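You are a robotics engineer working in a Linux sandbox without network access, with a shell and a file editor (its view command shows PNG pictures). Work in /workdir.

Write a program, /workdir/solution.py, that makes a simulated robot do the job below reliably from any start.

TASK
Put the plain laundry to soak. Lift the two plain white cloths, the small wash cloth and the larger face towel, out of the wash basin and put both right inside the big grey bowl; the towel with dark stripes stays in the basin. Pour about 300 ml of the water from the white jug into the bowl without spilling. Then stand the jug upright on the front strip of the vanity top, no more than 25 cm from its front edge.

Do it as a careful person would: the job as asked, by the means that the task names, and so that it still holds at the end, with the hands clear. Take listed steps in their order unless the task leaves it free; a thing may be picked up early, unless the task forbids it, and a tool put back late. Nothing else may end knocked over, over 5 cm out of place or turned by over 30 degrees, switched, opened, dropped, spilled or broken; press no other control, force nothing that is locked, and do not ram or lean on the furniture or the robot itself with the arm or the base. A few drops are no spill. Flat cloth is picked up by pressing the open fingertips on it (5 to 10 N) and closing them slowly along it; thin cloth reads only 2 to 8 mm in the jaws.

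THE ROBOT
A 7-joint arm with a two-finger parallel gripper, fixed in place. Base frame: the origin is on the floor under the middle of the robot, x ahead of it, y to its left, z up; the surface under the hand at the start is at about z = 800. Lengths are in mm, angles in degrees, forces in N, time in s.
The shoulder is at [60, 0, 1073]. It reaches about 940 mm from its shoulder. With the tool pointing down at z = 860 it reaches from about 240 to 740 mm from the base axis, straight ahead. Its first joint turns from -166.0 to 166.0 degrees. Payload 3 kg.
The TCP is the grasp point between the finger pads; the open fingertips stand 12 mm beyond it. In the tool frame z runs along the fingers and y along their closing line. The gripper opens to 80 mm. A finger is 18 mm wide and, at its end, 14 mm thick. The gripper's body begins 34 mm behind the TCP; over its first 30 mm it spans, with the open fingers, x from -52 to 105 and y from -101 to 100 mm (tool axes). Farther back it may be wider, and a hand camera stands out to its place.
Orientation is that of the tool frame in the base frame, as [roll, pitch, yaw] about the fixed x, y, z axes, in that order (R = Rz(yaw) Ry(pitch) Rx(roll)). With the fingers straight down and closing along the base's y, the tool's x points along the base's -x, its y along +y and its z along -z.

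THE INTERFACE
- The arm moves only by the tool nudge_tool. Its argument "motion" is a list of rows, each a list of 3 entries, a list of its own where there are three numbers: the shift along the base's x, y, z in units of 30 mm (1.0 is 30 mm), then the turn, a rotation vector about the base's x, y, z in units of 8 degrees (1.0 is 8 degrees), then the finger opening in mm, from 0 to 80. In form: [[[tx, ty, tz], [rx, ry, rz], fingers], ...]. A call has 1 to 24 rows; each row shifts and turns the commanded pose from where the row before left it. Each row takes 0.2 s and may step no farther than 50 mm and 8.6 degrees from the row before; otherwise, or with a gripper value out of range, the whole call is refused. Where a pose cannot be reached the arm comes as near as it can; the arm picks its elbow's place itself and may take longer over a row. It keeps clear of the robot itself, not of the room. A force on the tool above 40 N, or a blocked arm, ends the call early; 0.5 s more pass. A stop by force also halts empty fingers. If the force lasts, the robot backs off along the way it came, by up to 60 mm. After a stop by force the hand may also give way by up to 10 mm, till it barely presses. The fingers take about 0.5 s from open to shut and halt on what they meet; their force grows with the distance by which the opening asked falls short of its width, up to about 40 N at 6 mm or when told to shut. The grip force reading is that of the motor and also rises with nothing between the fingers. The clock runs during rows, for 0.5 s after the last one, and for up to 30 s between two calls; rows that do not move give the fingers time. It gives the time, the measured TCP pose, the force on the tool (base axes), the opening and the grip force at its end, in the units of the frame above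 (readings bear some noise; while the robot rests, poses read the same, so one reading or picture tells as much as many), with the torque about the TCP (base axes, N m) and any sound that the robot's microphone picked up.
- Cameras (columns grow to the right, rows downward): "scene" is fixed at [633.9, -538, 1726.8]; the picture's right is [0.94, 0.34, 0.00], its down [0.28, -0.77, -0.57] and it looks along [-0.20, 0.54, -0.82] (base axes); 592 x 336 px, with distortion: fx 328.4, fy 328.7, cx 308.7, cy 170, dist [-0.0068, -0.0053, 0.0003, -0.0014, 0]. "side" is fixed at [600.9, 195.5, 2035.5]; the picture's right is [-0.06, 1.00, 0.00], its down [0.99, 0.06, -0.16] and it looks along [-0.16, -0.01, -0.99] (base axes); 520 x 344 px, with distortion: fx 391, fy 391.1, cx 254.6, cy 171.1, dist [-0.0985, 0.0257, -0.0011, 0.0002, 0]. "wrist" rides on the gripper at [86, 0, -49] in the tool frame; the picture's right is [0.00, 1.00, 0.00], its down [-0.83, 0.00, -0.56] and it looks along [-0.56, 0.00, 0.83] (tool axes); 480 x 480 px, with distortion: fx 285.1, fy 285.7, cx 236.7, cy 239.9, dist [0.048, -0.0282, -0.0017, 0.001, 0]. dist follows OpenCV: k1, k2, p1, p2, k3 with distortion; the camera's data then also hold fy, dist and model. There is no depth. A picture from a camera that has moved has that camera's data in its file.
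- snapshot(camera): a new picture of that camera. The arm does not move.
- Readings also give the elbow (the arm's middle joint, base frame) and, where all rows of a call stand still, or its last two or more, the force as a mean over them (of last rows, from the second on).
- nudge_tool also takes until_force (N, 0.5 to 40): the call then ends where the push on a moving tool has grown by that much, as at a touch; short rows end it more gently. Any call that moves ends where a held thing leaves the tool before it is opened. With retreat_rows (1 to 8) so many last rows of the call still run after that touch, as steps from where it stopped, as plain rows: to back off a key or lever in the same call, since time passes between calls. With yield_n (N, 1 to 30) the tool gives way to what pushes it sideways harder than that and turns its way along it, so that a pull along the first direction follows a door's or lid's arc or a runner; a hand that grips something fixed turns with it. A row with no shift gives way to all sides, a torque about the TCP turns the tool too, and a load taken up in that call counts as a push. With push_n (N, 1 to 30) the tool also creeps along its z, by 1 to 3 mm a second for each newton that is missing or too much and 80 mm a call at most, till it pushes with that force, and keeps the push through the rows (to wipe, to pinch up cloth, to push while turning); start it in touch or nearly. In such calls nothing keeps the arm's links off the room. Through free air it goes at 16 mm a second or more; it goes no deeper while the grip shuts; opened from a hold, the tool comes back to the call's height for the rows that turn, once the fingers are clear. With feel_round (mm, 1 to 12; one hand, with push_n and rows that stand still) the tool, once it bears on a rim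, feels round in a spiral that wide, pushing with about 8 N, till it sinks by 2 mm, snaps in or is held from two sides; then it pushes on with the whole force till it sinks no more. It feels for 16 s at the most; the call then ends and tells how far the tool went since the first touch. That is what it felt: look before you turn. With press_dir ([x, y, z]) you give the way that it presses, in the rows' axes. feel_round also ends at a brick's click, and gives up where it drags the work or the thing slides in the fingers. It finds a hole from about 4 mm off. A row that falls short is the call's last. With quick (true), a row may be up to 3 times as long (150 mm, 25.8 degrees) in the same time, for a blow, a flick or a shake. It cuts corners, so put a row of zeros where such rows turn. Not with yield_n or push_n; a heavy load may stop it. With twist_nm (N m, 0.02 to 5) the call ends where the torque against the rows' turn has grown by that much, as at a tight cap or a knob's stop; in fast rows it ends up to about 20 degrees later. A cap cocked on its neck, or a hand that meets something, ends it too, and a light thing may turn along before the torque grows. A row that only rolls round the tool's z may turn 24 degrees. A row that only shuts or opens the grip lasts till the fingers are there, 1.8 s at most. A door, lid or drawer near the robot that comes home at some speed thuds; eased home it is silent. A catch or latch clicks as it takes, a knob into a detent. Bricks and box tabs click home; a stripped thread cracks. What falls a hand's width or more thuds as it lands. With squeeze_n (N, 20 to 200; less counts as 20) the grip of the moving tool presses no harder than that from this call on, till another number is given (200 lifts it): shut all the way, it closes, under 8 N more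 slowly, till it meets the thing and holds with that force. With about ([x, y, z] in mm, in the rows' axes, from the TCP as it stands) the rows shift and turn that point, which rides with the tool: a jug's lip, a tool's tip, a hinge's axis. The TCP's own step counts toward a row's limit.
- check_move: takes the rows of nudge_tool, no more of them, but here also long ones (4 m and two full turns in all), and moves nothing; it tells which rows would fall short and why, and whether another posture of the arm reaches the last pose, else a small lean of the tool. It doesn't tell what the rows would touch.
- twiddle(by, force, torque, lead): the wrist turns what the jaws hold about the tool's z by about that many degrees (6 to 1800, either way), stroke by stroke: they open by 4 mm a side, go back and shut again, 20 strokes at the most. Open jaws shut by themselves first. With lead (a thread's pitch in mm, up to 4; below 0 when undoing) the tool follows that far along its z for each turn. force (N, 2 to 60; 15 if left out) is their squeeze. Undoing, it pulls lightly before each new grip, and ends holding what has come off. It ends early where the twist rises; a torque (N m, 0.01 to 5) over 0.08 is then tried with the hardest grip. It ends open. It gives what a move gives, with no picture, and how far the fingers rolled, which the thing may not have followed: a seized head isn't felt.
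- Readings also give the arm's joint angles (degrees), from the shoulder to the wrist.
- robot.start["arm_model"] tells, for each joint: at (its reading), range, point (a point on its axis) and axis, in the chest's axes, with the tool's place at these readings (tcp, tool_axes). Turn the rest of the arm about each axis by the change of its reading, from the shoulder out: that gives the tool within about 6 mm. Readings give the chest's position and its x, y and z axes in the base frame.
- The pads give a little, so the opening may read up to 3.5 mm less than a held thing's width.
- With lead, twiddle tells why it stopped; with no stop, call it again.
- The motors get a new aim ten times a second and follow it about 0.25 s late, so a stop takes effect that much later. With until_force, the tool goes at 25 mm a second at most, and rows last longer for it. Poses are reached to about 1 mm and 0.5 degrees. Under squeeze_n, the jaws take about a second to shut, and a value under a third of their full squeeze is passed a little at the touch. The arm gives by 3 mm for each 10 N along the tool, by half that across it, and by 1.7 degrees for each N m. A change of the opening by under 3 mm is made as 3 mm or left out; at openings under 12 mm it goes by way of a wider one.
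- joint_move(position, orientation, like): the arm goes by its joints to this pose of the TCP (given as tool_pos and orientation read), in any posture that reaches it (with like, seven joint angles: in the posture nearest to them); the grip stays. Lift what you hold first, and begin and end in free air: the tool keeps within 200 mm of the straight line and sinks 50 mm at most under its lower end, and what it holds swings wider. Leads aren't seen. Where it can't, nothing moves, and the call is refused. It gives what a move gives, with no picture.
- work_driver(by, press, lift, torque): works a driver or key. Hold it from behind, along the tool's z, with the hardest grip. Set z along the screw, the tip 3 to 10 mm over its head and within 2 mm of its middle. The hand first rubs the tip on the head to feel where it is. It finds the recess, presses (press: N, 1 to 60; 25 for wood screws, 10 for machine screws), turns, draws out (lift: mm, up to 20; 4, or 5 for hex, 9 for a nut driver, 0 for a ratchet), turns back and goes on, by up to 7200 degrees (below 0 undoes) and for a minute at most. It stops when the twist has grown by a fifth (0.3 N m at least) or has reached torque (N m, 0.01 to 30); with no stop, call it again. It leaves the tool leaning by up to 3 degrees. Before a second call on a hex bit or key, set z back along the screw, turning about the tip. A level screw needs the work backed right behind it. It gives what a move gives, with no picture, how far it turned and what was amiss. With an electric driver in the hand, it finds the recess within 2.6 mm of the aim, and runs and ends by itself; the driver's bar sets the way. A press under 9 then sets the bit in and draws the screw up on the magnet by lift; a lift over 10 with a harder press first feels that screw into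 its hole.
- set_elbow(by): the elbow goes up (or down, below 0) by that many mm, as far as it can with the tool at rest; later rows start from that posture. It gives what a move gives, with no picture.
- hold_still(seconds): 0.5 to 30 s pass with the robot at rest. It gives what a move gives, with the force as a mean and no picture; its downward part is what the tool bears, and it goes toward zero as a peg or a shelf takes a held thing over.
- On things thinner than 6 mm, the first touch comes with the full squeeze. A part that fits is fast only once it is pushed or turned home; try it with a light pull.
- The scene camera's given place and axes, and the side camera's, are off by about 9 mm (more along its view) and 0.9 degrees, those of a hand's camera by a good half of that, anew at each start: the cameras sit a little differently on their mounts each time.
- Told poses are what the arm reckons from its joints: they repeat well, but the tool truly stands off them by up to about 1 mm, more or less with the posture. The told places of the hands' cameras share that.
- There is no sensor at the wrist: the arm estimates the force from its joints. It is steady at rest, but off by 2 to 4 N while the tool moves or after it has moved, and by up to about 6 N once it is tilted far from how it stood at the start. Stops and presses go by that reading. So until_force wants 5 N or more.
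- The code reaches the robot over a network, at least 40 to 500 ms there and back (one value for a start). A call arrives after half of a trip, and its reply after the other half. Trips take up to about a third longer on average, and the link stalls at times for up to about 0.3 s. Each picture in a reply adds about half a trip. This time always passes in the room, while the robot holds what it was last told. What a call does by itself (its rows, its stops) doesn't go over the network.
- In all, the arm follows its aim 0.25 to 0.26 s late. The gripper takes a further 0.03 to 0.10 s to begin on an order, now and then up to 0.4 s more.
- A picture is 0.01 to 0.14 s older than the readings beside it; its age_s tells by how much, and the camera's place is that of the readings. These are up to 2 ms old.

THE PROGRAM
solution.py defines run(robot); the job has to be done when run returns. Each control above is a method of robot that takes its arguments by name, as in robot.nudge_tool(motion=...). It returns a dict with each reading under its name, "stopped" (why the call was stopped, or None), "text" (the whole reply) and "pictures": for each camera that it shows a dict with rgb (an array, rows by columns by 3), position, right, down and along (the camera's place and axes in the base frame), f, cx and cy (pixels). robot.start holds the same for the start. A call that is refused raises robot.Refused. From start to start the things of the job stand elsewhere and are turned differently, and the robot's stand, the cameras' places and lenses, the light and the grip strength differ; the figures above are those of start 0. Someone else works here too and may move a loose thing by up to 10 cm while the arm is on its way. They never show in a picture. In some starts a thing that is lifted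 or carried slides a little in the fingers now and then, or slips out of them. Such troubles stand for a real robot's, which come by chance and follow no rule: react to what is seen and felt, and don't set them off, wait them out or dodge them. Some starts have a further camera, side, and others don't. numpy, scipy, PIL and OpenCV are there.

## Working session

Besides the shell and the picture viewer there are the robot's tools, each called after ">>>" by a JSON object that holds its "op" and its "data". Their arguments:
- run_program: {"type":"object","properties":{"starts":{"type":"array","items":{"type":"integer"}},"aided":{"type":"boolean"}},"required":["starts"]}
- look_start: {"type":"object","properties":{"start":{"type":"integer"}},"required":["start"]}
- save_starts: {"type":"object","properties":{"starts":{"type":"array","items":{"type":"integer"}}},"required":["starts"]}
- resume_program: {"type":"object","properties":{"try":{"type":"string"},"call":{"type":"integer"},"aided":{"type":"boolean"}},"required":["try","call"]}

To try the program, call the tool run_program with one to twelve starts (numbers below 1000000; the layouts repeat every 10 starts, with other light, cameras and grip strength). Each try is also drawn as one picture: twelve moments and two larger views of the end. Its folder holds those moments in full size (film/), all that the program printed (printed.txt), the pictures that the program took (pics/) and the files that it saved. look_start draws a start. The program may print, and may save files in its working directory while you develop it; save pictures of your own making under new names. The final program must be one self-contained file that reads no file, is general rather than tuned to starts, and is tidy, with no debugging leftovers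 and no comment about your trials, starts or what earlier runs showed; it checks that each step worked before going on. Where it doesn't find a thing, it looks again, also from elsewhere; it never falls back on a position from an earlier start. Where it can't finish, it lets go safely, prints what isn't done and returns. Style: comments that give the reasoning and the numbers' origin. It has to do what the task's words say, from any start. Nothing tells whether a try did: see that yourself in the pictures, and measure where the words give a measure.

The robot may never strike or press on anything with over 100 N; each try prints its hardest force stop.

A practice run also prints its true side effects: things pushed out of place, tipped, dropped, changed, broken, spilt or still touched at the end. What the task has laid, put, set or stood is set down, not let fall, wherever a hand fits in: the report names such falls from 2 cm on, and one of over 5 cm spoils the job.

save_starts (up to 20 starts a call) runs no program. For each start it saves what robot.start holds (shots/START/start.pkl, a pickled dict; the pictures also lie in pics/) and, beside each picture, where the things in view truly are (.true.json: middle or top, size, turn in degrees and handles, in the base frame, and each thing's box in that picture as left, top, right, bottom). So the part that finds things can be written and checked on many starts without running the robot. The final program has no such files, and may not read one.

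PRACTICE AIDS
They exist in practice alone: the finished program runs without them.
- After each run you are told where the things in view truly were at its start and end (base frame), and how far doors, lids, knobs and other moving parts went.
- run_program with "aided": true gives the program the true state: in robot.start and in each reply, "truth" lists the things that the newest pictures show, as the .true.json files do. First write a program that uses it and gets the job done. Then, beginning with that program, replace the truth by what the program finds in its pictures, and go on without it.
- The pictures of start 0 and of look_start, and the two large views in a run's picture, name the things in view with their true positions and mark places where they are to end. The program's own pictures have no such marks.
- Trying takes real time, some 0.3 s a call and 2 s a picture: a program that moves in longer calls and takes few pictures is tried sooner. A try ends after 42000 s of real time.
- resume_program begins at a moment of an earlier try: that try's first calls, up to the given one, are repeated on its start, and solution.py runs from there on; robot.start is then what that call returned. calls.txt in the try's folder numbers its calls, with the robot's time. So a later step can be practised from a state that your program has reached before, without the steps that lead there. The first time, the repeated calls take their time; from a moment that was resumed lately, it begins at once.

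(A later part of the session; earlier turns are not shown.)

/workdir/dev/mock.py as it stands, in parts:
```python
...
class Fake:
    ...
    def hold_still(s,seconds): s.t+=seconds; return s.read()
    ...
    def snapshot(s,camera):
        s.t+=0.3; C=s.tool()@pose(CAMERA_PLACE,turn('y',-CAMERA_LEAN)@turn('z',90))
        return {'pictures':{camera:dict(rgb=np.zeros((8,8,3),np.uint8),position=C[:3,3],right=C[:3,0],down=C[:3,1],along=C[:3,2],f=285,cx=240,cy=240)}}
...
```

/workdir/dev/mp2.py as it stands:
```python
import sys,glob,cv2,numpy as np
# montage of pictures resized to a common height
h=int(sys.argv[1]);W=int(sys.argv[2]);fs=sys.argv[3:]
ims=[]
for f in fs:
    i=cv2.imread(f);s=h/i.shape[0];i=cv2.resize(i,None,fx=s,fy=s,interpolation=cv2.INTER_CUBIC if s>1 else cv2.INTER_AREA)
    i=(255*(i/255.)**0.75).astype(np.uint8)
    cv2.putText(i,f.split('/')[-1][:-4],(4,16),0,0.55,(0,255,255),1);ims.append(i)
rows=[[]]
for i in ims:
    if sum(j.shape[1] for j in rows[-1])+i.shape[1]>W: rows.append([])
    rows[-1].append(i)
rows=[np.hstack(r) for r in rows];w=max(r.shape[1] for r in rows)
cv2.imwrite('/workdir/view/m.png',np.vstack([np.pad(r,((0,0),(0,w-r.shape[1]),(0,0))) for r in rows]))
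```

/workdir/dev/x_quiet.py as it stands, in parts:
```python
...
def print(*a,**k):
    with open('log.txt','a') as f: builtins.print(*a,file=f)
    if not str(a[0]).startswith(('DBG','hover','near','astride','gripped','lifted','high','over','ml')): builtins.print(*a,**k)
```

```bash
cd /workdir && cat src/e_survey.py; cat dev/replay.py dev/x_dbg.py dev/x_quiet.py dev/build.sh
```

```text
# ------------------------------------------------------------------------------------------
# Step 1: survey
# ------------------------------------------------------------------------------------------

# Outline scores: things in plain view reach 0.7 to 0.9, clutter stays under 0.4.
FOUND = 0.5


def find_bowl(arm):
    """Looks down into the bowl, first where it was last seen. Gives that view."""
    room = arm.room

    def guesses():
        if room.bowl is not None:
            yield room.bowl[:3, 3]
        for camera in ("scene", "side"):
            if camera in arm.robot.start["pictures"]:
                score, bowl = match_bowl([arm.picture(camera)], [350, 0, room.top], 650)
                if score > FOUND:
                    yield bowl[:3, 3]
        yield from ring(520.0, [0, -45, 45, -90, 90], room.top)     # sweep the whole reach

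    for place in guesses():
        for _ in range(2):
            view = arm.look(place + [0, 0, 60], 520, arm.bearing(place), 15)
            score, bowl = match_bowl([view], place, 300) if view else (0, None)
            if score < FOUND:
                break
            if np.linalg.norm(bowl[:3, 3] - place) < 110:
                room.bowl = bowl
                return view
            place = bowl[:3, 3]             # seen at the picture's side: look straight at it
    raise GiveUp("the grey bowl was not found")


def aim_scene_camera(arm, view):
    """Corrects the fixed camera's aim so that it shows the bowl where the hand camera found it."""
    bowl = arm.room.bowl[:3, 3]
    for _ in range(3):
        score, seen = match_bowl([view], bowl, 110)
        if score < FOUND:
            return
        rays = into_frame(view.pose, np.array([seen[:3, 3], bowl]) + [0, 0, BOWL_HEIGHT])
        arm.scene_mount[3:] += np.degrees(np.cross(*rays) / np.linalg.norm(rays, axis=1).prod())
        view.remount(arm.scene_mount)


def follow_bowl(arm):
    """Notes any move of the bowl, and tells whether there was one. It goes by the fixed camera,
    which is good to 10 mm, as a load blocks the view of the hand's."""
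    room = arm.room
    score, now = match_bowl([arm.picture("scene")], room.bowl[:3, 3], 130)
    print("DBG follow", score, now[:3, 3] - room.bowl[:3, 3])
    moved = score > 0.4 and flat_distance(now, room.bowl) > 15      # 0.4: the arm hides a part
    if moved:
        room.bowl = now
    return moved


def find_vanity(arm, views):
    """Looks along the top beside the bowl till front edge and basin are both seen."""
    room = arm.room
    for along in (430, 250, 650, -430):
        _, edge = match_front_edge(views, room.bowl)
        view = arm.look(into_base(edge, [330, along, 0]), 640, heading(edge[:, 0]), 25)
        if view:
            views.append(view)
            if place_vanity(room, views):
                return
    raise GiveUp("the vanity's front edge and basin were not found")


def place_vanity(room, views):
    length, edge = match_front_edge(views, room.bowl)
    score, vanity = match_basin(views[1:], edge)
    print("DBG edge", length, score)
    found = length > 400 and score > 0.2    # the basin's rim is faint, white on white
    if found:
        room.vanity = vanity
    return found


def spot_jug(arm, view, near, reach):
    """The jug's foot if the view shows its rim over a free part of the top, else None.
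    Till the camera is calibrated, its error and the top's add up to 25 mm in height."""
    room = arm.room

    def free(places):
        local = into_frame(room.vanity, places)[..., :2]
        return ((local[..., 0] > 0) & (basin_radius(local) > 1)
                & (outside_bowl(room.bowl, places) > 30))

    score, foot = max((match_jug([view], [*near[:2], room.top + off], reach, 2.0, free)
                       for off in ([0] if arm.mount.any() else range(-24, 25, 8))),
                      key=lambda match: match[0])
    print("DBG spot", score, foot)
    return foot if score > FOUND else None


def search_jug(arm):
    """Looks down on the front of the top, stretch by stretch."""
    for along in (0, -220, 200, -600):
        place = into_base(arm.room.vanity, [170, along, 70])
        view = arm.look(place, 500, arm.bearing(place), 15)
        foot = spot_jug(arm, view, place, 330) if view else None
        if foot is not None:
            return foot
    raise GiveUp("the white jug was not found standing on the top")


def measure_jug(arm, foot, calibrate=False):
    """Looks into the jug from several sides. Notes its pose and gives the millilitres in it."""
    room = arm.room
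    # (distance, side, slant): at a slant of 27 degrees the far wall shows down to the bottom.
    stations = [(240, -50, 27), (240, 60, 27)]
    if calibrate:
        stations = [(430, 0, 12), (280, -45, 50), (240, -80, 27), (250, 20, 0), (240, 130, 27)]
    for attempt in range(4):
        foot = at_height(foot[:2], room.top)
        room.jug = pose(foot) if room.jug is None else pose(foot, room.jug[:3, :3])
        views = [arm.look(foot + [0, 0, 100], distance, arm.bearing(foot) + side + 15 * attempt,
                          slant) for distance, side, slant in stations]
        views = [view for view in views if view]
        feet = [spot_jug(arm, view, foot, 130) for view in views]
        if len(views) >= max(2, len(stations) - 1) and all(f is not None for f in feet):
            yaw, mount = 0.0, arm.mount
            for _ in range(2):          # the second fit knows where the spout is
                jug, mount, share = fit_rim(views, feet, yaw, mount, calibrate)
                score, yaw = jug_heading(views, jug[:3, 3])
                jug, feet = pose(jug[:3, 3], turn("z", yaw)), [jug[:3, 3]] * len(views)
            levels = [water_line(view, jug) for view in views
                      if abs(view.pose[2, 2] + np.cos(np.radians(27))) < 0.03]
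            levels = [level for level in levels if level is not None]
            print("DBG jug", jug[:3, 3], yaw, mount, "share", share, "head", score, levels)
            # Had it been moved between the views, one of them would not show the fitted rim.
            if share > 0.15 and score > 0.3 and levels and np.ptp(levels) < 3:
                room.jug, arm.mount = jug, mount
                return jug_volume(np.mean(levels))
        foot = search_jug(arm)
    raise GiveUp("the jug and its water level could not be measured")


def follow_jug(arm):
    """Makes sure by a glance that the jug still stands where the arm's paths allow for it."""
    foot = arm.room.jug[:3, 3]
    view = arm.look(foot + [0, 0, 100], 400, arm.bearing(foot), 20)
    seen = spot_jug(arm, view, foot, 130) if view else None
    print("DBG glance", None if seen is None else seen - foot)
    if seen is None or np.linalg.norm(seen - foot) > 8:
        measure_jug(arm, search_jug(arm) if seen is None else seen)


def survey(arm):
    room = arm.room
    views, overview = [find_bowl(arm)], arm.picture("scene")
    find_vanity(arm, views)
    foot = spot_jug(arm, views[-1], into_base(room.vanity, [170, 0, 0]), 400)
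    measure_jug(arm, search_jug(arm) if foot is None else foot, calibrate=True)
    # The jug's foot tells the top's height; with that and the camera's true mounting, the
    # first pictures give bowl and vanity to a few millimetres.
    room.top = room.jug[2, 3]
    for view in views:
        view.remount(arm.mount)
    _, room.bowl = match_bowl(views[:1], [*room.bowl[:2, 3], room.top], 40)
    if not place_vanity(room, views):
        find_vanity(arm, views)
    aim_scene_camera(arm, overview)


"replays recorded pictures through the program; stops at the n-th plan_pinch and saves the state"
import sys;sys.path.insert(0,'/workdir/dev')
import mock,sol,glob,json,pickle,os
from mock import *
from PIL import Image
run_dir,start=sys.argv[1],sys.argv[2]
mock.STARTS=[pickle.load(open(f'/workdir/shots/{start}/start.pkl','rb'))]*10
R=Fake(0);R.world.jug=pose([5000,0,0])
files=[f for f in sorted(glob.glob(run_dir+'/pics/*.png')) if not os.path.basename(f).startswith('000')]
def snap(camera):
    f=files.pop(0);assert camera in f,(f,camera);R.last=f
    d=json.load(open(f[:-4]+'.json'));d['rgb']=np.array(Image.open(f).convert('RGB'));return {'pictures':{camera:d}}
R.snapshot=snap
sol.print=print;sol.debug_heap=lambda *a:None
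pp=sol.plan_pinch;n=[0]
def plan(arm,heap,spot):
    r=pp(arm,heap,spot);n[0]+=1
    print('PLAN',n[0],R.last,spot,outside_bowl(arm.room.bowl,spot),r is not None)
    pickle.dump((heap,spot,arm.room,arm.reading if 'pictures' not in arm.reading else None,arm.mount,arm.scene_mount),open(f'/tmp/plan{n[0]}.pkl','wb'))
    if n[0]>=4: sys.exit()
    return r
sol.plan_pinch=plan
arm=Arm(R,Room());sol.survey(arm);sol.move_laundry(arm)
import pickle, time
np.set_printoptions(precision=2, suppress=True, linewidth=200)
_n=[0]
def debug_heap(heap, room, name):
    _n[0]+=1
    col=np.median([v.at_points(heap.top)[0] for v in heap.views],0)
    a=np.clip(np.exp(col)[...,::-1]*1.4,0,255).astype(np.uint8)
    b=cv2.applyColorMap(np.clip(heap.thick*2.5,0,255).astype(np.uint8),cv2.COLORMAP_JET)*heap.cloth[...,None]
    cv2.imwrite(f'heap{_n[0]}_{name}.png',np.hstack([a,b]).astype(np.uint8))
    pickle.dump(dict(views=[v.__dict__ for v in heap.views],xy=heap.xy,room={k:v for k,v in room.__dict__.items() if k!='basin'}),open(f'heap{_n[0]}_{name}.pkl','wb'))
import builtins
def print(*a,**k):
    with open('log.txt','a') as f: builtins.print(*a,file=f)
    if not str(a[0]).startswith(('DBG','hover','near','astride','gripped','lifted','high','over','ml')): builtins.print(*a,**k)
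cd /workdir
cat src/*.py | grep -v -E '^\s*(print\("DBG|debug_heap\()' > solution.py
awk 'length>100{print FILENAME": "FNR": "length}' solution.py
python -m pyflakes solution.py 2>/dev/null
python - <<'PY'
import ast,re
s=open('solution.py').read();t=ast.parse(s)
names=[n.name for n in ast.walk(t) if isinstance(n,(ast.FunctionDef,ast.ClassDef))]+re.findall(r'\b[A-Z][A-Z_]{2,}\b',s)
print('used once:',sorted({n for n in names if len(re.findall(r'\b'+n+r'\b',s))<2}))
import solution
print(len(s.splitlines()),'lines', re.findall(r'(?i).*\b(?:dbg|debug|trial|tries|tried|start \d|was seen|earlier)\b.*',s))
PY
```

```bash
cd /workdir && P=runs/043_start131/pics; python dev/mp2.py 420 1700 $P/088_wrist.png $P/090_wrist.png $P/097_wrist.png $P/100_wrist.png $P/103_wrist.png $P/114_wrist.png $P/116_wrist.png $P/123_wrist.png $P/126_wrist.png $P/136_wrist.png $P/138_wrist.png $P/147_wrist.png $P/149_wrist.png $P/156_wrist.png $P/159_wrist.png; tail -62 runs/043_start131/calls.txt | tr '\n' ';'
```

```text
72 116.3 s snapshot;73 120.3 s nudge_tool;74 120.5 s snapshot;75 121.3 s snapshot;76 123.9 s nudge_tool;77 124.0 s snapshot;78 125.6 s nudge_tool;79 128.1 s nudge_tool;80 128.2 s snapshot;81 129.5 s nudge_tool;82 134.8 s nudge_tool;83 134.9 s snapshot;84 140.4 s nudge_tool;85 140.6 s snapshot;86 142.4 s nudge_tool;87 142.6 s snapshot;88 145.9 s nudge_tool;89 151.0 s nudge_tool;90 152.0 s nudge_tool;91 156.2 s hold_still;92 160.2 s nudge_tool;93 160.4 s snapshot;94 165.5 s nudge_tool;95 165.6 s snapshot;96 169.1 s nudge_tool;97 171.2 s nudge_tool;98 172.3 s nudge_tool;99 174.0 s nudge_tool;100 177.9 s nudge_tool;101 178.1 s snapshot;102 182.1 s nudge_tool;103 182.2 s snapshot;104 182.9 s snapshot;105 184.6 s nudge_tool;106 184.7 s snapshot;107 186.3 s nudge_tool;108 188.8 s nudge_tool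;109 188.9 s snapshot;110 190.3 s nudge_tool;111 195.6 s nudge_tool;112 195.7 s snapshot;113 201.3 s nudge_tool;114 201.5 s snapshot;115 203.2 s nudge_tool;116 203.3 s snapshot;117 206.8 s nudge_tool;118 212.2 s nudge_tool;119 213.3 s nudge_tool;120 217.4 s hold_still;121 221.7 s nudge_tool;122 221.8 s snapshot;123 226.8 s nudge_tool;124 227.0 s snapshot;125 230.6 s nudge_tool;126 232.7 s nudge_tool;127 233.8 s nudge_tool;128 235.5 s nudge_tool;129 239.6 s nudge_tool;130 239.7 s snapshot;131 243.7 s nudge_tool;132 243.8 s snapshot;133 245.7 s nudge_tool;
```

View /workdir/view/m.png

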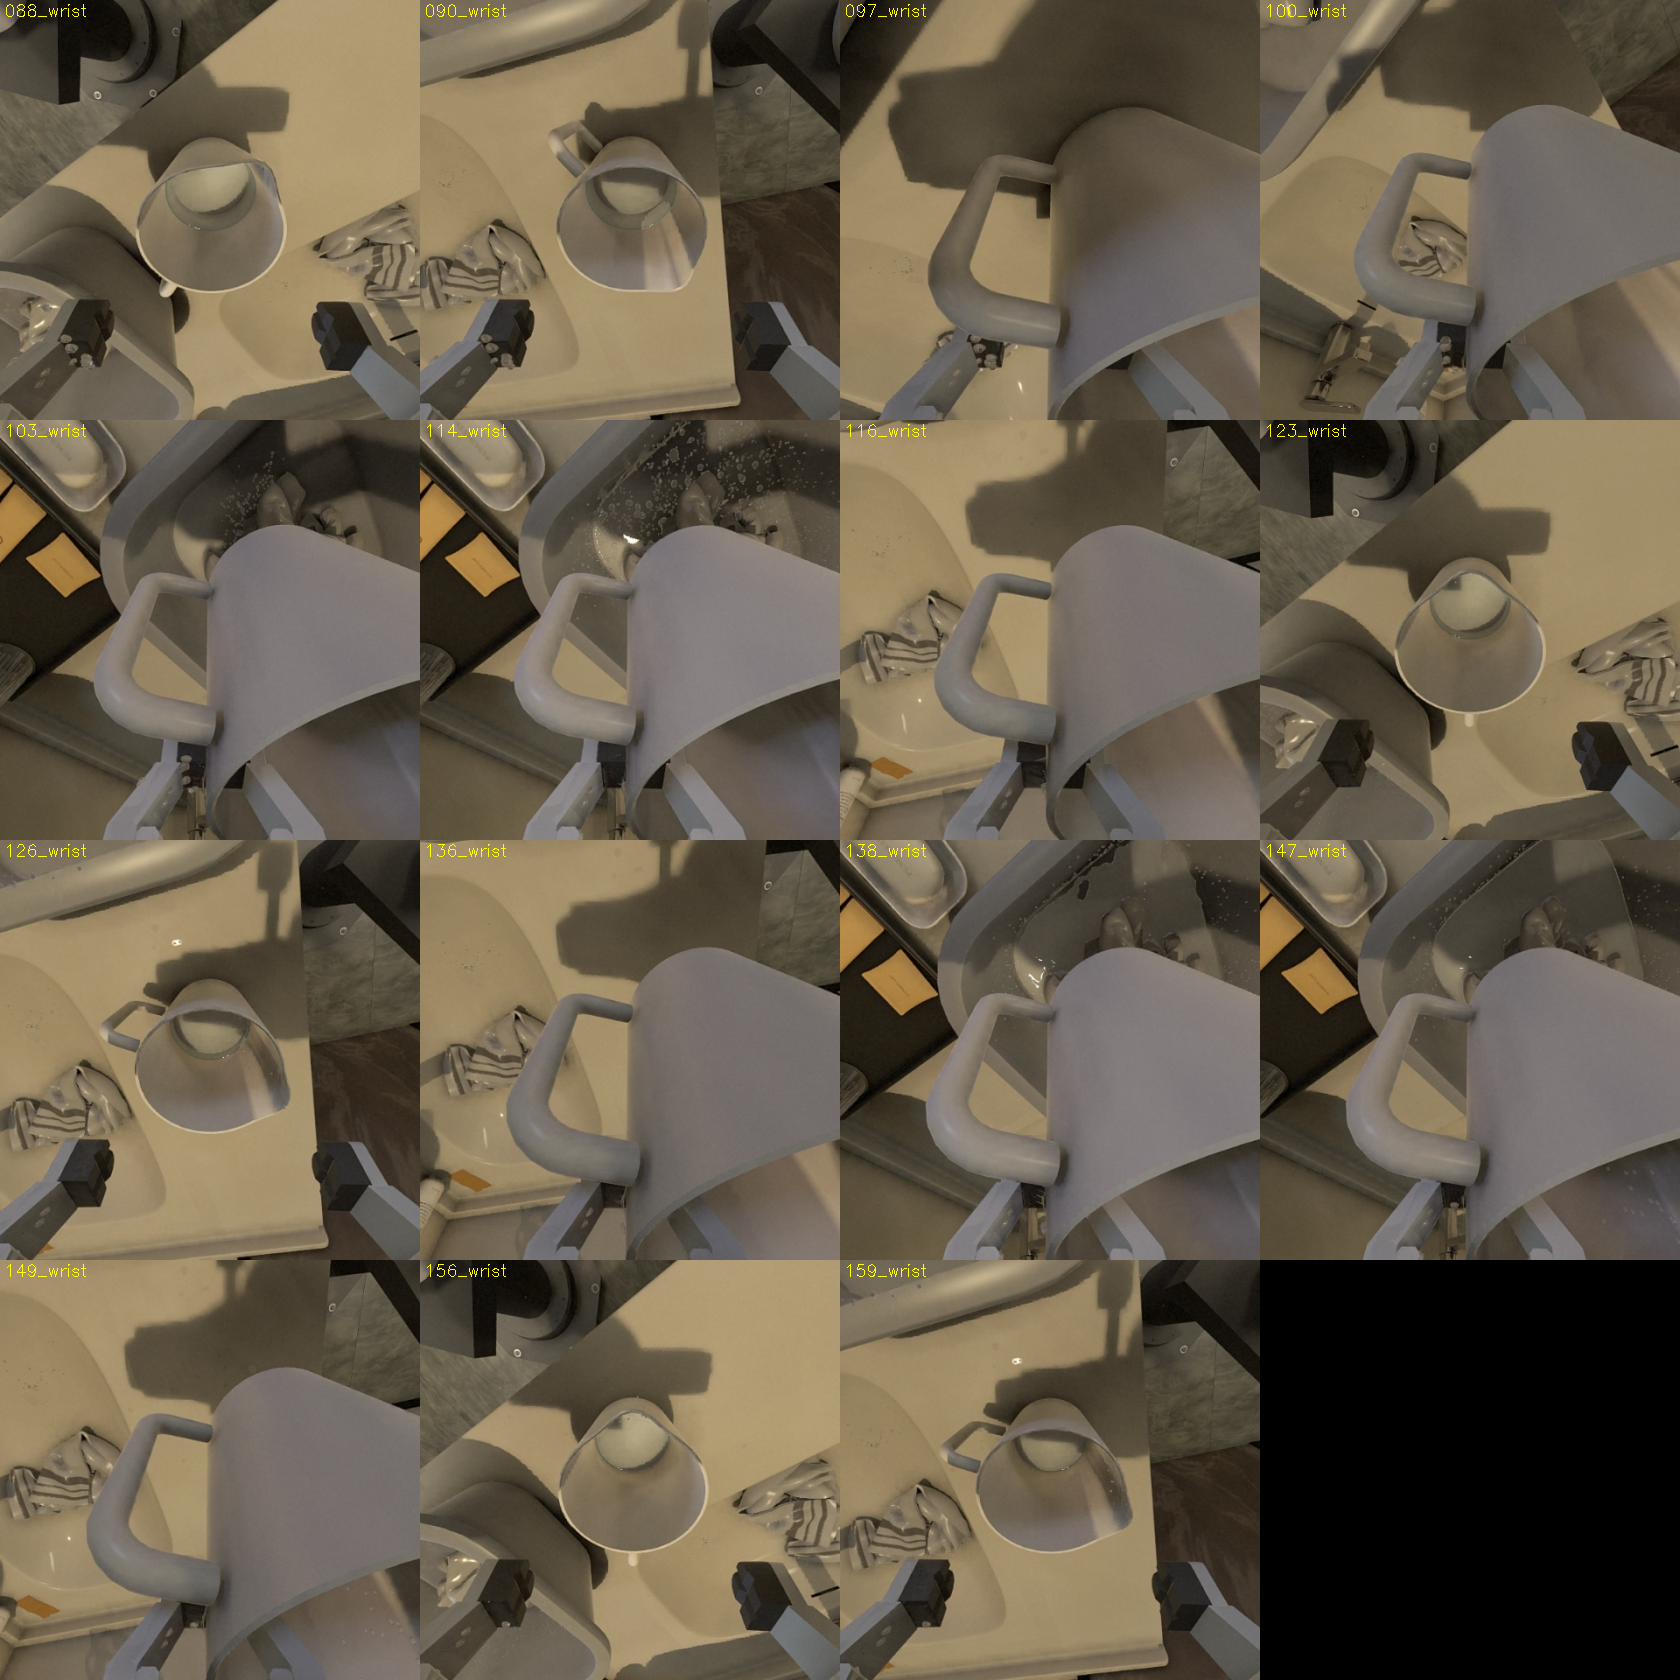

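```bash
cd /workdir && cp -r src dev/src_043 && cat > solution.py <<'E'
def run(robot):
    s = robot.start
    print({k: s[k] for k in s if k not in ("pictures", "arm_model", "text", "truth")})
    for cam in ("wrist", "scene"):
        r = robot.snapshot(camera=cam)
        print([t for t in r.get("truth", []) if "jug" in str(t)])
    r = robot.hold_still(seconds=1)
    print({k: r[k] for k in r if k not in ("pictures", "arm_model", "text", "truth")})
    robot.snapshot(camera="wrist")
E
```

```text
(no output)
```

>>> {"op": "resume_program", "data": {"try": "043_start130", "call": 88, "aided": true}}

```text
start 130: the program ran to its end; ended at 168 s after 4 calls; force stops 0; side effects: jug tipped; jug is still touched; picture: runs/044_start130/film.png
truly, at the start (base frame, mm): small wash cloth middle [757.0, 257.0, 708.0], its own corners [[727.0, 152.0, 751.0], [799.0, 206.0, 715.0], [744.0, 366.0, 687.0], [779.0, 371.0, 686.0]], 26% lying open; soaking bowl middle [438.0, -58.0, 867.0], turned -89.0 degrees; white face towel middle [745.0, 306.0, 714.0], its own corners [[851.0, 358.0, 749.0], [753.0, 374.0, 698.0], [608.0, 283.0, 711.0], [623.0, 344.0, 703.0]], 21% lying open; white jug middle [416.0, 364.0, 865.0], turned -131.0 degrees; front strip of the vanity top top [383.0, 191.0, 792.0], turned -89.0 degrees; patterned pull-over jacket middle [840.0, 222.0, 1384.0], its own corners (two of the hem, then the upper outer ends) [[830.0, 452.0, 1057.0], [829.0, -17.0, 1057.0], [828.0, -34.0, 1633.0], [863.0, 470.0, 1628.0]], the middle of its top edge [847.0, 221.0, 1759.0], 12% lying open
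truly, at the end (base frame, mm): small wash cloth middle [433.0, -85.0, 820.0], its own corners [[407.0, -143.0, 805.0], [465.0, -87.0, 837.0], [424.0, -61.0, 806.0], [471.0, -100.0, 798.0]], 17% lying open; soaking bowl middle [438.0, -58.0, 867.0], turned -89.0 degrees; white face towel middle [446.0, -29.0, 825.0], its own corners [[472.0, -79.0, 809.0], [396.0, -11.0, 798.0], [386.0, 5.0, 804.0], [386.0, -65.0, 818.0]], 16% lying open; white jug middle [382.0, -157.0, 1072.0], turned -121.0 degrees; rubber basin plug middle [575.0, -211.0, 807.0], turned -89.0 degrees; bar of soap middle [570.0, -311.0, 816.0], turned -89.0 degrees; soap dish middle [570.0, -311.0, 804.0], turned -89.0 degrees; shower cap packet middle [685.0, -226.0, 802.0], turned -97.0 degrees
truly, parts that move: tap lever turns from 0 (shut) to 25 (open) degrees: -0 at the start, -0 to -0 on the way, -0 at the end; tap swivel turns from -45 (shut) to 45 (open) degrees: 31 at the start, 31 to 31 on the way, 31 at the end
{'stopped': None, 'time': 164.6, 'tool_pos': [407.2, -155.8, 1129.3], 'orientation': [-140.3, -15.4, 164.8], 'wrist_force': [0.4, 0.8, -3.9], 'ft_torque': [-0.01, -0.19, 0.0], 'width': 4.7, 'grasp_force': 21.8, 'joint angles': [13.8, -22.8, -16.8, 135.0, -40.8, 93.2, 16.7], 'elbow': [18.1, -35.0, 1394.9], "joints allow a turn about the tool's z of": [100.0, -270.0], 'chest position': [-0.0, -0.0, 1073.1], 'chest axes': [[1.0, 0.0, 0.0], [0.0, 1.0, 0.0001], [0.0, -0.0001, 1.0]]}
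[{'name': 'white jug', 'centre': [383.0, -156.0, 1072.0], 'size': [161.0, 120.0, 145.0], 'yaw': -120.0, 'tilt': 46, 'foot_top_z': [964.0, 1181.0]}]
[{'name': 'white jug', 'centre': [382.0, -157.0, 1072.0], 'size': [161.0, 120.0, 145.0], 'yaw': -121.0, 'tilt': 46, 'foot_top_z': [964.0, 1180.0]}]
{'stopped': None, 'time': 167.2, 'tool_pos': [407.0, -156.1, 1128.9], 'orientation': [-139.9, -15.3, 164.7], 'wrist_force': [-0.7, 1.3, -4.2], 'mean force': [-0.74, 1.27, -4.11], 'ft_torque': [-0.14, -0.34, -0.02], 'width': 4.7, 'grasp_force': 21.8, 'joint angles': [13.8, -22.7, -16.6, 135.1, -41.1, 93.2, 17.0], 'elbow': [18.1, -35.0, 1394.9], 'chest position': [0.1, 0.1, 1073.1], 'chest axes': [[1.0, 0.0, -0.0001], [0.0, 1.0, 0.0], [0.0001, 0.0, 1.0]]}
```

>>> {"op": "resume_program", "data": {"try": "043_start130", "call": 91, "aided": true}}

```text
start 130: the program ran to its end; ended at 178 s after 4 calls; force stops 0; side effects: jug tipped; jug is still touched; picture: runs/045_start130/film.png
truly, at the start (base frame, mm): small wash cloth middle [757.0, 257.0, 708.0], its own corners [[727.0, 152.0, 751.0], [799.0, 206.0, 715.0], [744.0, 366.0, 687.0], [779.0, 371.0, 686.0]], 26% lying open; soaking bowl middle [438.0, -58.0, 867.0], turned -89.0 degrees; white face towel middle [745.0, 306.0, 714.0], its own corners [[851.0, 358.0, 749.0], [753.0, 374.0, 698.0], [608.0, 283.0, 711.0], [623.0, 344.0, 703.0]], 21% lying open; white jug middle [416.0, 364.0, 865.0], turned -131.0 degrees; front strip of the vanity top top [383.0, 191.0, 792.0], turned -89.0 degrees; patterned pull-over jacket middle [840.0, 222.0, 1384.0], its own corners (two of the hem, then the upper outer ends) [[830.0, 452.0, 1057.0], [829.0, -17.0, 1057.0], [828.0, -34.0, 1633.0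], [863.0, 470.0, 1628.0]], the middle of its top edge [847.0, 221.0, 1759.0], 12% lying open
truly, at the end (base frame, mm): small wash cloth middle [433.0, -85.0, 820.0], its own corners [[408.0, -143.0, 804.0], [465.0, -87.0, 836.0], [424.0, -61.0, 805.0], [471.0, -100.0, 798.0]], 17% lying open; soaking bowl middle [438.0, -58.0, 867.0], turned -89.0 degrees; white face towel middle [446.0, -29.0, 824.0], its own corners [[472.0, -79.0, 809.0], [396.0, -11.0, 798.0], [386.0, 5.0, 804.0], [386.0, -65.0, 817.0]], 16% lying open; white jug middle [406.0, -164.0, 1042.0], turned -105.0 degrees; rubber basin plug middle [575.0, -211.0, 807.0], turned -89.0 degrees; bar of soap middle [570.0, -311.0, 816.0], turned -89.0 degrees; soap dish middle [570.0, -311.0, 804.0], turned -89.0 degrees; shower cap packet middle [685.0, -226.0, 802.0], turned -97.0 degrees
{'stopped': None, 'time': 175.0, 'tool_pos': [428.0, -118.7, 1104.2], 'orientation': [-112.2, -20.6, 156.2], 'wrist_force': [-1.9, 1.3, -1.0], 'mean force': [-1.9, 0.73, -1.9], 'ft_torque': [0.16, -0.22, 0.15], 'width': 4.3, 'grasp_force': 21.7, 'joint angles': [16.3, -5.4, -8.3, 130.8, -48.9, 106.9, 27.6], 'elbow': [112.9, 3.0, 1394.9], 'chest position': [-0.0, 0.1, 1073.1], 'chest axes': [[1.0, 0.0, 0.0], [0.0, 1.0, 0.0], [0.0, 0.0, 1.0]]}
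[{'name': 'white jug', 'centre': [406.0, -164.0, 1043.0], 'size': [161.0, 120.0, 145.0], 'yaw': -105.0, 'tilt': 65, 'foot_top_z': [936.0, 1149.0]}]
[{'name': 'white jug', 'centre': [406.0, -164.0, 1042.0], 'size': [161.0, 120.0, 145.0], 'yaw': -105.0, 'tilt': 65, 'foot_top_z': [936.0, 1149.0]}]
{'stopped': None, 'time': 177.6, 'tool_pos': [427.9, -118.7, 1104.0], 'orientation': [-112.2, -20.6, 156.2], 'wrist_force': [-1.9, 1.3, -1.1], 'mean force': [-1.88, 1.37, -1.1], 'ft_torque': [0.16, -0.22, 0.15], 'width': 4.1, 'grasp_force': 21.8, 'joint angles': [16.3, -5.4, -8.3, 130.8, -48.9, 106.9, 27.6], 'elbow': [112.9, 3.0, 1394.9], 'chest position': [-0.0, 0.1, 1073.1], 'chest axes': [[1.0, 0.0, 0.0], [0.0, 1.0, 0.0], [0.0, 0.0, 1.0]]}
```

>>> {"op": "resume_program", "data": {"try": "043_start131", "call": 90, "aided": true}}

```text
start 131: the program ran to its end; ended at 159 s after 4 calls; force stops 0; side effects: jug tipped; jug is still touched; picture: runs/046_start131/film.png
truly, at the start (base frame, mm): small wash cloth middle [675.0, -417.0, 719.0], its own corners [[582.0, -475.0, 762.0], [671.0, -484.0, 726.0], [739.0, -328.0, 698.0], [768.0, -349.0, 697.0]], 26% lying open; soaking bowl middle [227.0, -433.0, 878.0], turned -132.0 degrees; white face towel middle [699.0, -374.0, 726.0], its own corners [[813.0, -407.0, 760.0], [752.0, -329.0, 709.0], [583.0, -298.0, 723.0], [635.0, -263.0, 715.0]], 21% lying open; white jug middle [380.0, -174.0, 876.0], turned -106.0 degrees
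truly, at the end (base frame, mm): small wash cloth middle [203.0, -435.0, 832.0], its own corners [[161.0, -442.0, 809.0], [226.0, -474.0, 842.0], [207.0, -409.0, 820.0], [228.0, -433.0, 809.0]], 17% lying open; soaking bowl middle [227.0, -433.0, 878.0], turned -132.0 degrees; white face towel middle [258.0, -426.0, 837.0], its own corners [[221.0, -467.0, 815.0], [240.0, -388.0, 823.0], [276.0, -402.0, 839.0], [171.0, -385.0, 820.0]], 17% lying open; white jug middle [211.0, -521.0, 1066.0], turned -85.0 degrees; rubber basin plug middle [225.0, -639.0, 819.0], turned -132.0 degrees; bar of soap middle [153.0, -709.0, 828.0], turned -132.0 degrees; soap dish middle [153.0, -709.0, 815.0], turned -132.0 degrees; shower cap packet middle [295.0, -725.0, 813.0], turned -140.0 degrees; comb packet middle [288.0, -814.0, 814.0], turned -132.0 degrees
truly, parts that move: dryer switch slides from 0 (shut) to 12 (open) mm: -0 at the start, -0 to -0 on the way, -0 at the end; tap lever turns from 0 (shut) to 25 (open) degrees: -0 at the start, -0 to -0 on the way, -0 at the end; tap swivel turns from -45 (shut) to 45 (open) degrees: 31 at the start, 31 to 31 on the way, 31 at the end
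{'stopped': None, 'time': 156.5, 'tool_pos': [237.4, -485.2, 1109.9], 'orientation': [-111.1, -21.0, 175.7], 'wrist_force': [-0.4, 2.1, -3.5], 'ft_torque': [-0.24, -0.1, 0.05], 'width': 4.3, 'grasp_force': 24.8, 'joint angles': [-44.5, -19.9, -17.7, 147.0, -109.2, 43.3, 12.3], 'elbow': [19.0, 6.1, 1397.0], "joints allow a turn about the tool's z of": [110.0, -220.0], 'chest position': [-0.1, 0.1, 1073.0], 'chest axes': [[1.0, 0.0, 0.0], [0.0, 1.0, 0.0], [0.0, 0.0, 1.0]]}
[{'name': 'white jug', 'centre': [211.0, -521.0, 1065.0], 'size': [161.0, 120.0, 145.0], 'yaw': -85.0, 'tilt': 74, 'foot_top_z': [964.0, 1167.0]}]
[{'name': 'white jug', 'centre': [211.0, -521.0, 1065.0], 'size': [161.0, 120.0, 145.0], 'yaw': -85.0, 'tilt': 74, 'foot_top_z': [964.0, 1167.0]}]
{'stopped': None, 'time': 158.6, 'tool_pos': [237.5, -485.3, 1110.1], 'orientation': [-111.1, -21.0, 175.8], 'wrist_force': [-0.4, 2.0, -3.2], 'mean force': [-0.37, 1.97, -3.3], 'ft_torque': [-0.26, -0.09, 0.06], 'width': 4.3, 'grasp_force': 24.7, 'joint angles': [-44.5, -19.9, -17.7, 147.0, -109.1, 43.3, 12.3], 'elbow': [18.0, 5.9, 1397.0], 'chest position': [-0.1, 0.1, 1073.0], 'chest axes': [[1.0, 0.0, 0.0], [0.0, 1.0, 0.0], [0.0, 0.0, 1.0]]}
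```

```bash
cd /workdir; ls runs/044_start130/pics runs/046_start131/pics | tr '\n' ' '; grep -h "DBG hold" runs/*/log.txt runs/*/printed.txt 2>/dev/null | wc -l; for d in runs/0{1,2,3,4}*; do f=$(grep -l "DBG hold" $d/log.txt $d/printed.txt 2>/dev/null | head -1); [ -n "$f" ] && echo "$d: $(grep 'DBG hold' $f | awk '{print $(NF-2)"/"$(NF-1)}' | tr '\n' ' ')"; done | tail -50
```

```text
runs/044_start130/pics: 112_wrist.json 112_wrist.png 113_scene.json 113_scene.png 115_wrist.json 115_wrist.png  runs/046_start131/pics: 112_wrist.json 112_wrist.png 113_scene.json 113_scene.png 115_wrist.json 115_wrist.png 244
runs/010_start17: -0.36/-0.03] 0.28/1.33] -0.02/0.06] -0.6/] 
runs/011_start20: -0.51/0.17] 0.14/-0.49] -0.15/-0.15] 0.1/] 0.01/-0.06] -0.13/0.36] 
runs/011_start21: -0.26/-0.34] 0.02/-0.26] 0.19/0.12] -0.28/-0.07] -0.3/-0.15] 0.09/0.52] 
runs/011_start23: 0.14/-0.16] -0.02/0.78] -0.29/5.26] -0.39/-0.17] -0./0.16] -0.17/2.34] 
runs/011_start25: 0.07/0.08] -0.07/-1.74] 0.15/-2.16] -0.44/0.09] -0.3/] 1.14/-0.09] 
runs/012_start22: 0./-0.49] -0.08/1.78] 0.06/0.64] 0.26/-0.25] 0.15/0.29] 0.09/-0.31] 
runs/012_start24: -0.03/0.96] -0.02/-0.26] -0.34/0.19] 0.22/-0.09] 0.1/-0.04] -0.09/-1.25] 
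runs/012_start30: 0.07/0.43] 0.12/-0.89] -0.1/] 0.2/0.27] 0.08/0.08] 0.13/0.13] 
runs/012_start31: -0.4/] 0.07/-0.55] -0./] -0.03/-0.13] 0.06/-0.07] -0.1/] 
runs/012_start32: -0.49/-0.35] 0.53/1.04] -0.1/0.08] -0.14/-0.05] -0.2/] 0.47/-1.05] 
runs/012_start33: -0.74/0.42] -0.12/0.52] 0.31/1.35] 0.01/-1.33] -0.13/-0.02] -0.1/-1.31] 
runs/012_start34: 0.39/-0.79] 0.21/-1.34] -0.46/-2.95] 0.03/-0.36] 0.04/-0.26] 0.3/0.64] 
runs/012_start35: -0.25/0.36] 0.08/-0.03] 0.18/0.32] -0.28/-0.16] -0.04/-0.15] -0.23/-0.09] 
runs/012_start36: 0.22/-0.06] -0.13/0.55] -0.34/-0.18] 0.1/-0.15] -0.08/-0.02] -0.11/0.14] 
runs/012_start37: 0.12/-0.41] -0.04/0.43] 0.06/0.04] -0.72/0.25] -0.3/-1.05] -0.55/0.95] 0.73/-0.43] 0.07/0.11] -0.02/0.15] -0.29/-0.65] 
runs/012_start38: -0.49/0.26] 0.04/-0.24] 0.02/0.11] -0.13/0.17] 0.08/0.06] -0.13/0.01] 
runs/012_start39: 0.52/0.57] 0.41/-0.63] -0.85/0.76] 0.31/-0.11] -0.57/0.53] 1.04/-0.75] 
runs/014_start47: 0.5/] -1.61/1.39] -0.12/-0.07] 0.23/0.47] 
runs/017_start60: -0.2/] 0.22/-0.46] -0.44/-0.01] 0.2/0.18] -0.01/-0.13] 0.15/0.29] 
runs/017_start62: -0.04/-1.01] 0.18/2.29] 5.7/] -0.81/2.84] 
runs/017_start64: 0.7/0.65] -0.72/-0.05] 0./-1.08] -0.18/-0.27] 0.04/0.15] 0.04/-0.04] 
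runs/017_start69: -0.15/-0.52] 1.3/] 0.15/-0.59] 0.02/-0.17] 
runs/031_start100: 4.6/25.4 4.6/25.7 4.6/26.0 4.6/25.9 4.6/25.7 
runs/031_start102: 4.8/29.0 4.8/29.4 4.8/29.0 4.8/28.8 4.8/29.2 
runs/031_start103: 4.6/26.6 4.6/26.9 4.6/27.1 4.6/26.3 4.4/26.4 
runs/031_start105: 4.6/33.1 4.6/32.5 4.6/32.7 4.6/32.8 4.6/33.2 
runs/031_start23: 4.6/19.9 4.6/19.9 4.6/19.6 4.6/20.2 4.6/19.9 
runs/031_start70: 4.6/29.0 4.3/28.8 4.3/29.5 4.3/28.4 4.3/29.0 
runs/031_start71: 4.6/34.4 4.6/34.4 4.6/34.8 4.6/33.9 3.9/31.3 
runs/031_start74: 4.8/30.9 4.8/31.3 4.8/30.9 4.8/31.1 4.8/31.4 
runs/031_start76: 4.7/31.7 4.7/32.0 4.7/32.2 4.7/32.7 4.7/32.2 
runs/031_start77: 4.7/21.9 4.7/21.8 4.7/22.6 4.7/21.7 4.7/22.1 
runs/031_start78: 4.7/37.3 4.7/36.7 4.7/37.2 4.7/37.4 4.7/37.3 
runs/031_start79: 4.6/34.7 4.6/34.9 4.6/34.7 4.6/34.8 4.6/34.5 
runs/032_start100: 5.7/21.4 4.6/21.5 3.8/17.2 2.9/21.4 2.9/21.3 2.9/21.6 
runs/032_start102: 4.8/17.2 4.8/17.2 4.8/17.1 4.8/18.1 4.8/17.1 
runs/032_start23: 4.6/20.0 4.6/20.0 4.6/20.0 4.6/20.2 4.6/19.9 
runs/032_start77: 4.7/21.9 4.7/21.8 4.7/22.6 4.7/21.7 4.7/22.1 
runs/033_start100: 4.6/25.7 4.6/26.2 4.6/43.4 4.6/43.5 4.6/43.4 
runs/033_start102: 4.6/29.1 4.6/28.7 4.6/29.1 4.6/29.3 4.6/28.9 
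runs/033_start23: 5.7/20.4 4.6/20.1 3.4/20.1 3.4/20.0 3.4/19.6 3.4/19.9 
runs/033_start71: 4.6/34.5 4.6/34.5 4.6/33.9 4.6/34.2 4.6/33.9 
runs/033_start77: 4.7/21.9 4.7/22.0 4.7/22.2 4.5/22.4 4.7/21.9 4.7/22.2 
runs/033_start78: 4.7/37.2 4.7/37.2 4.7/37.5 4.7/37.1 4.7/36.7 
runs/042_start47: 4.8/27.1 4.8/27.1 4.8/27.0 
```

```bash
cd /workdir && ls runs/045_start130/pics; python dev/mp2.py 480 1950 runs/043_start130/pics/106_wrist.png runs/044_start130/pics/*wrist.png runs/045_start130/pics/*wrist.png runs/043_start130/pics/116_wrist.png runs/043_start131/pics/103_wrist.png runs/046_start131/pics/112_wrist.png runs/045_start130/pics/*scene.png runs/046_start131/pics/*scene.png
```

```text
117_wrist.json
117_wrist.png
118_scene.json
118_scene.png
120_wrist.json
120_wrist.png
```

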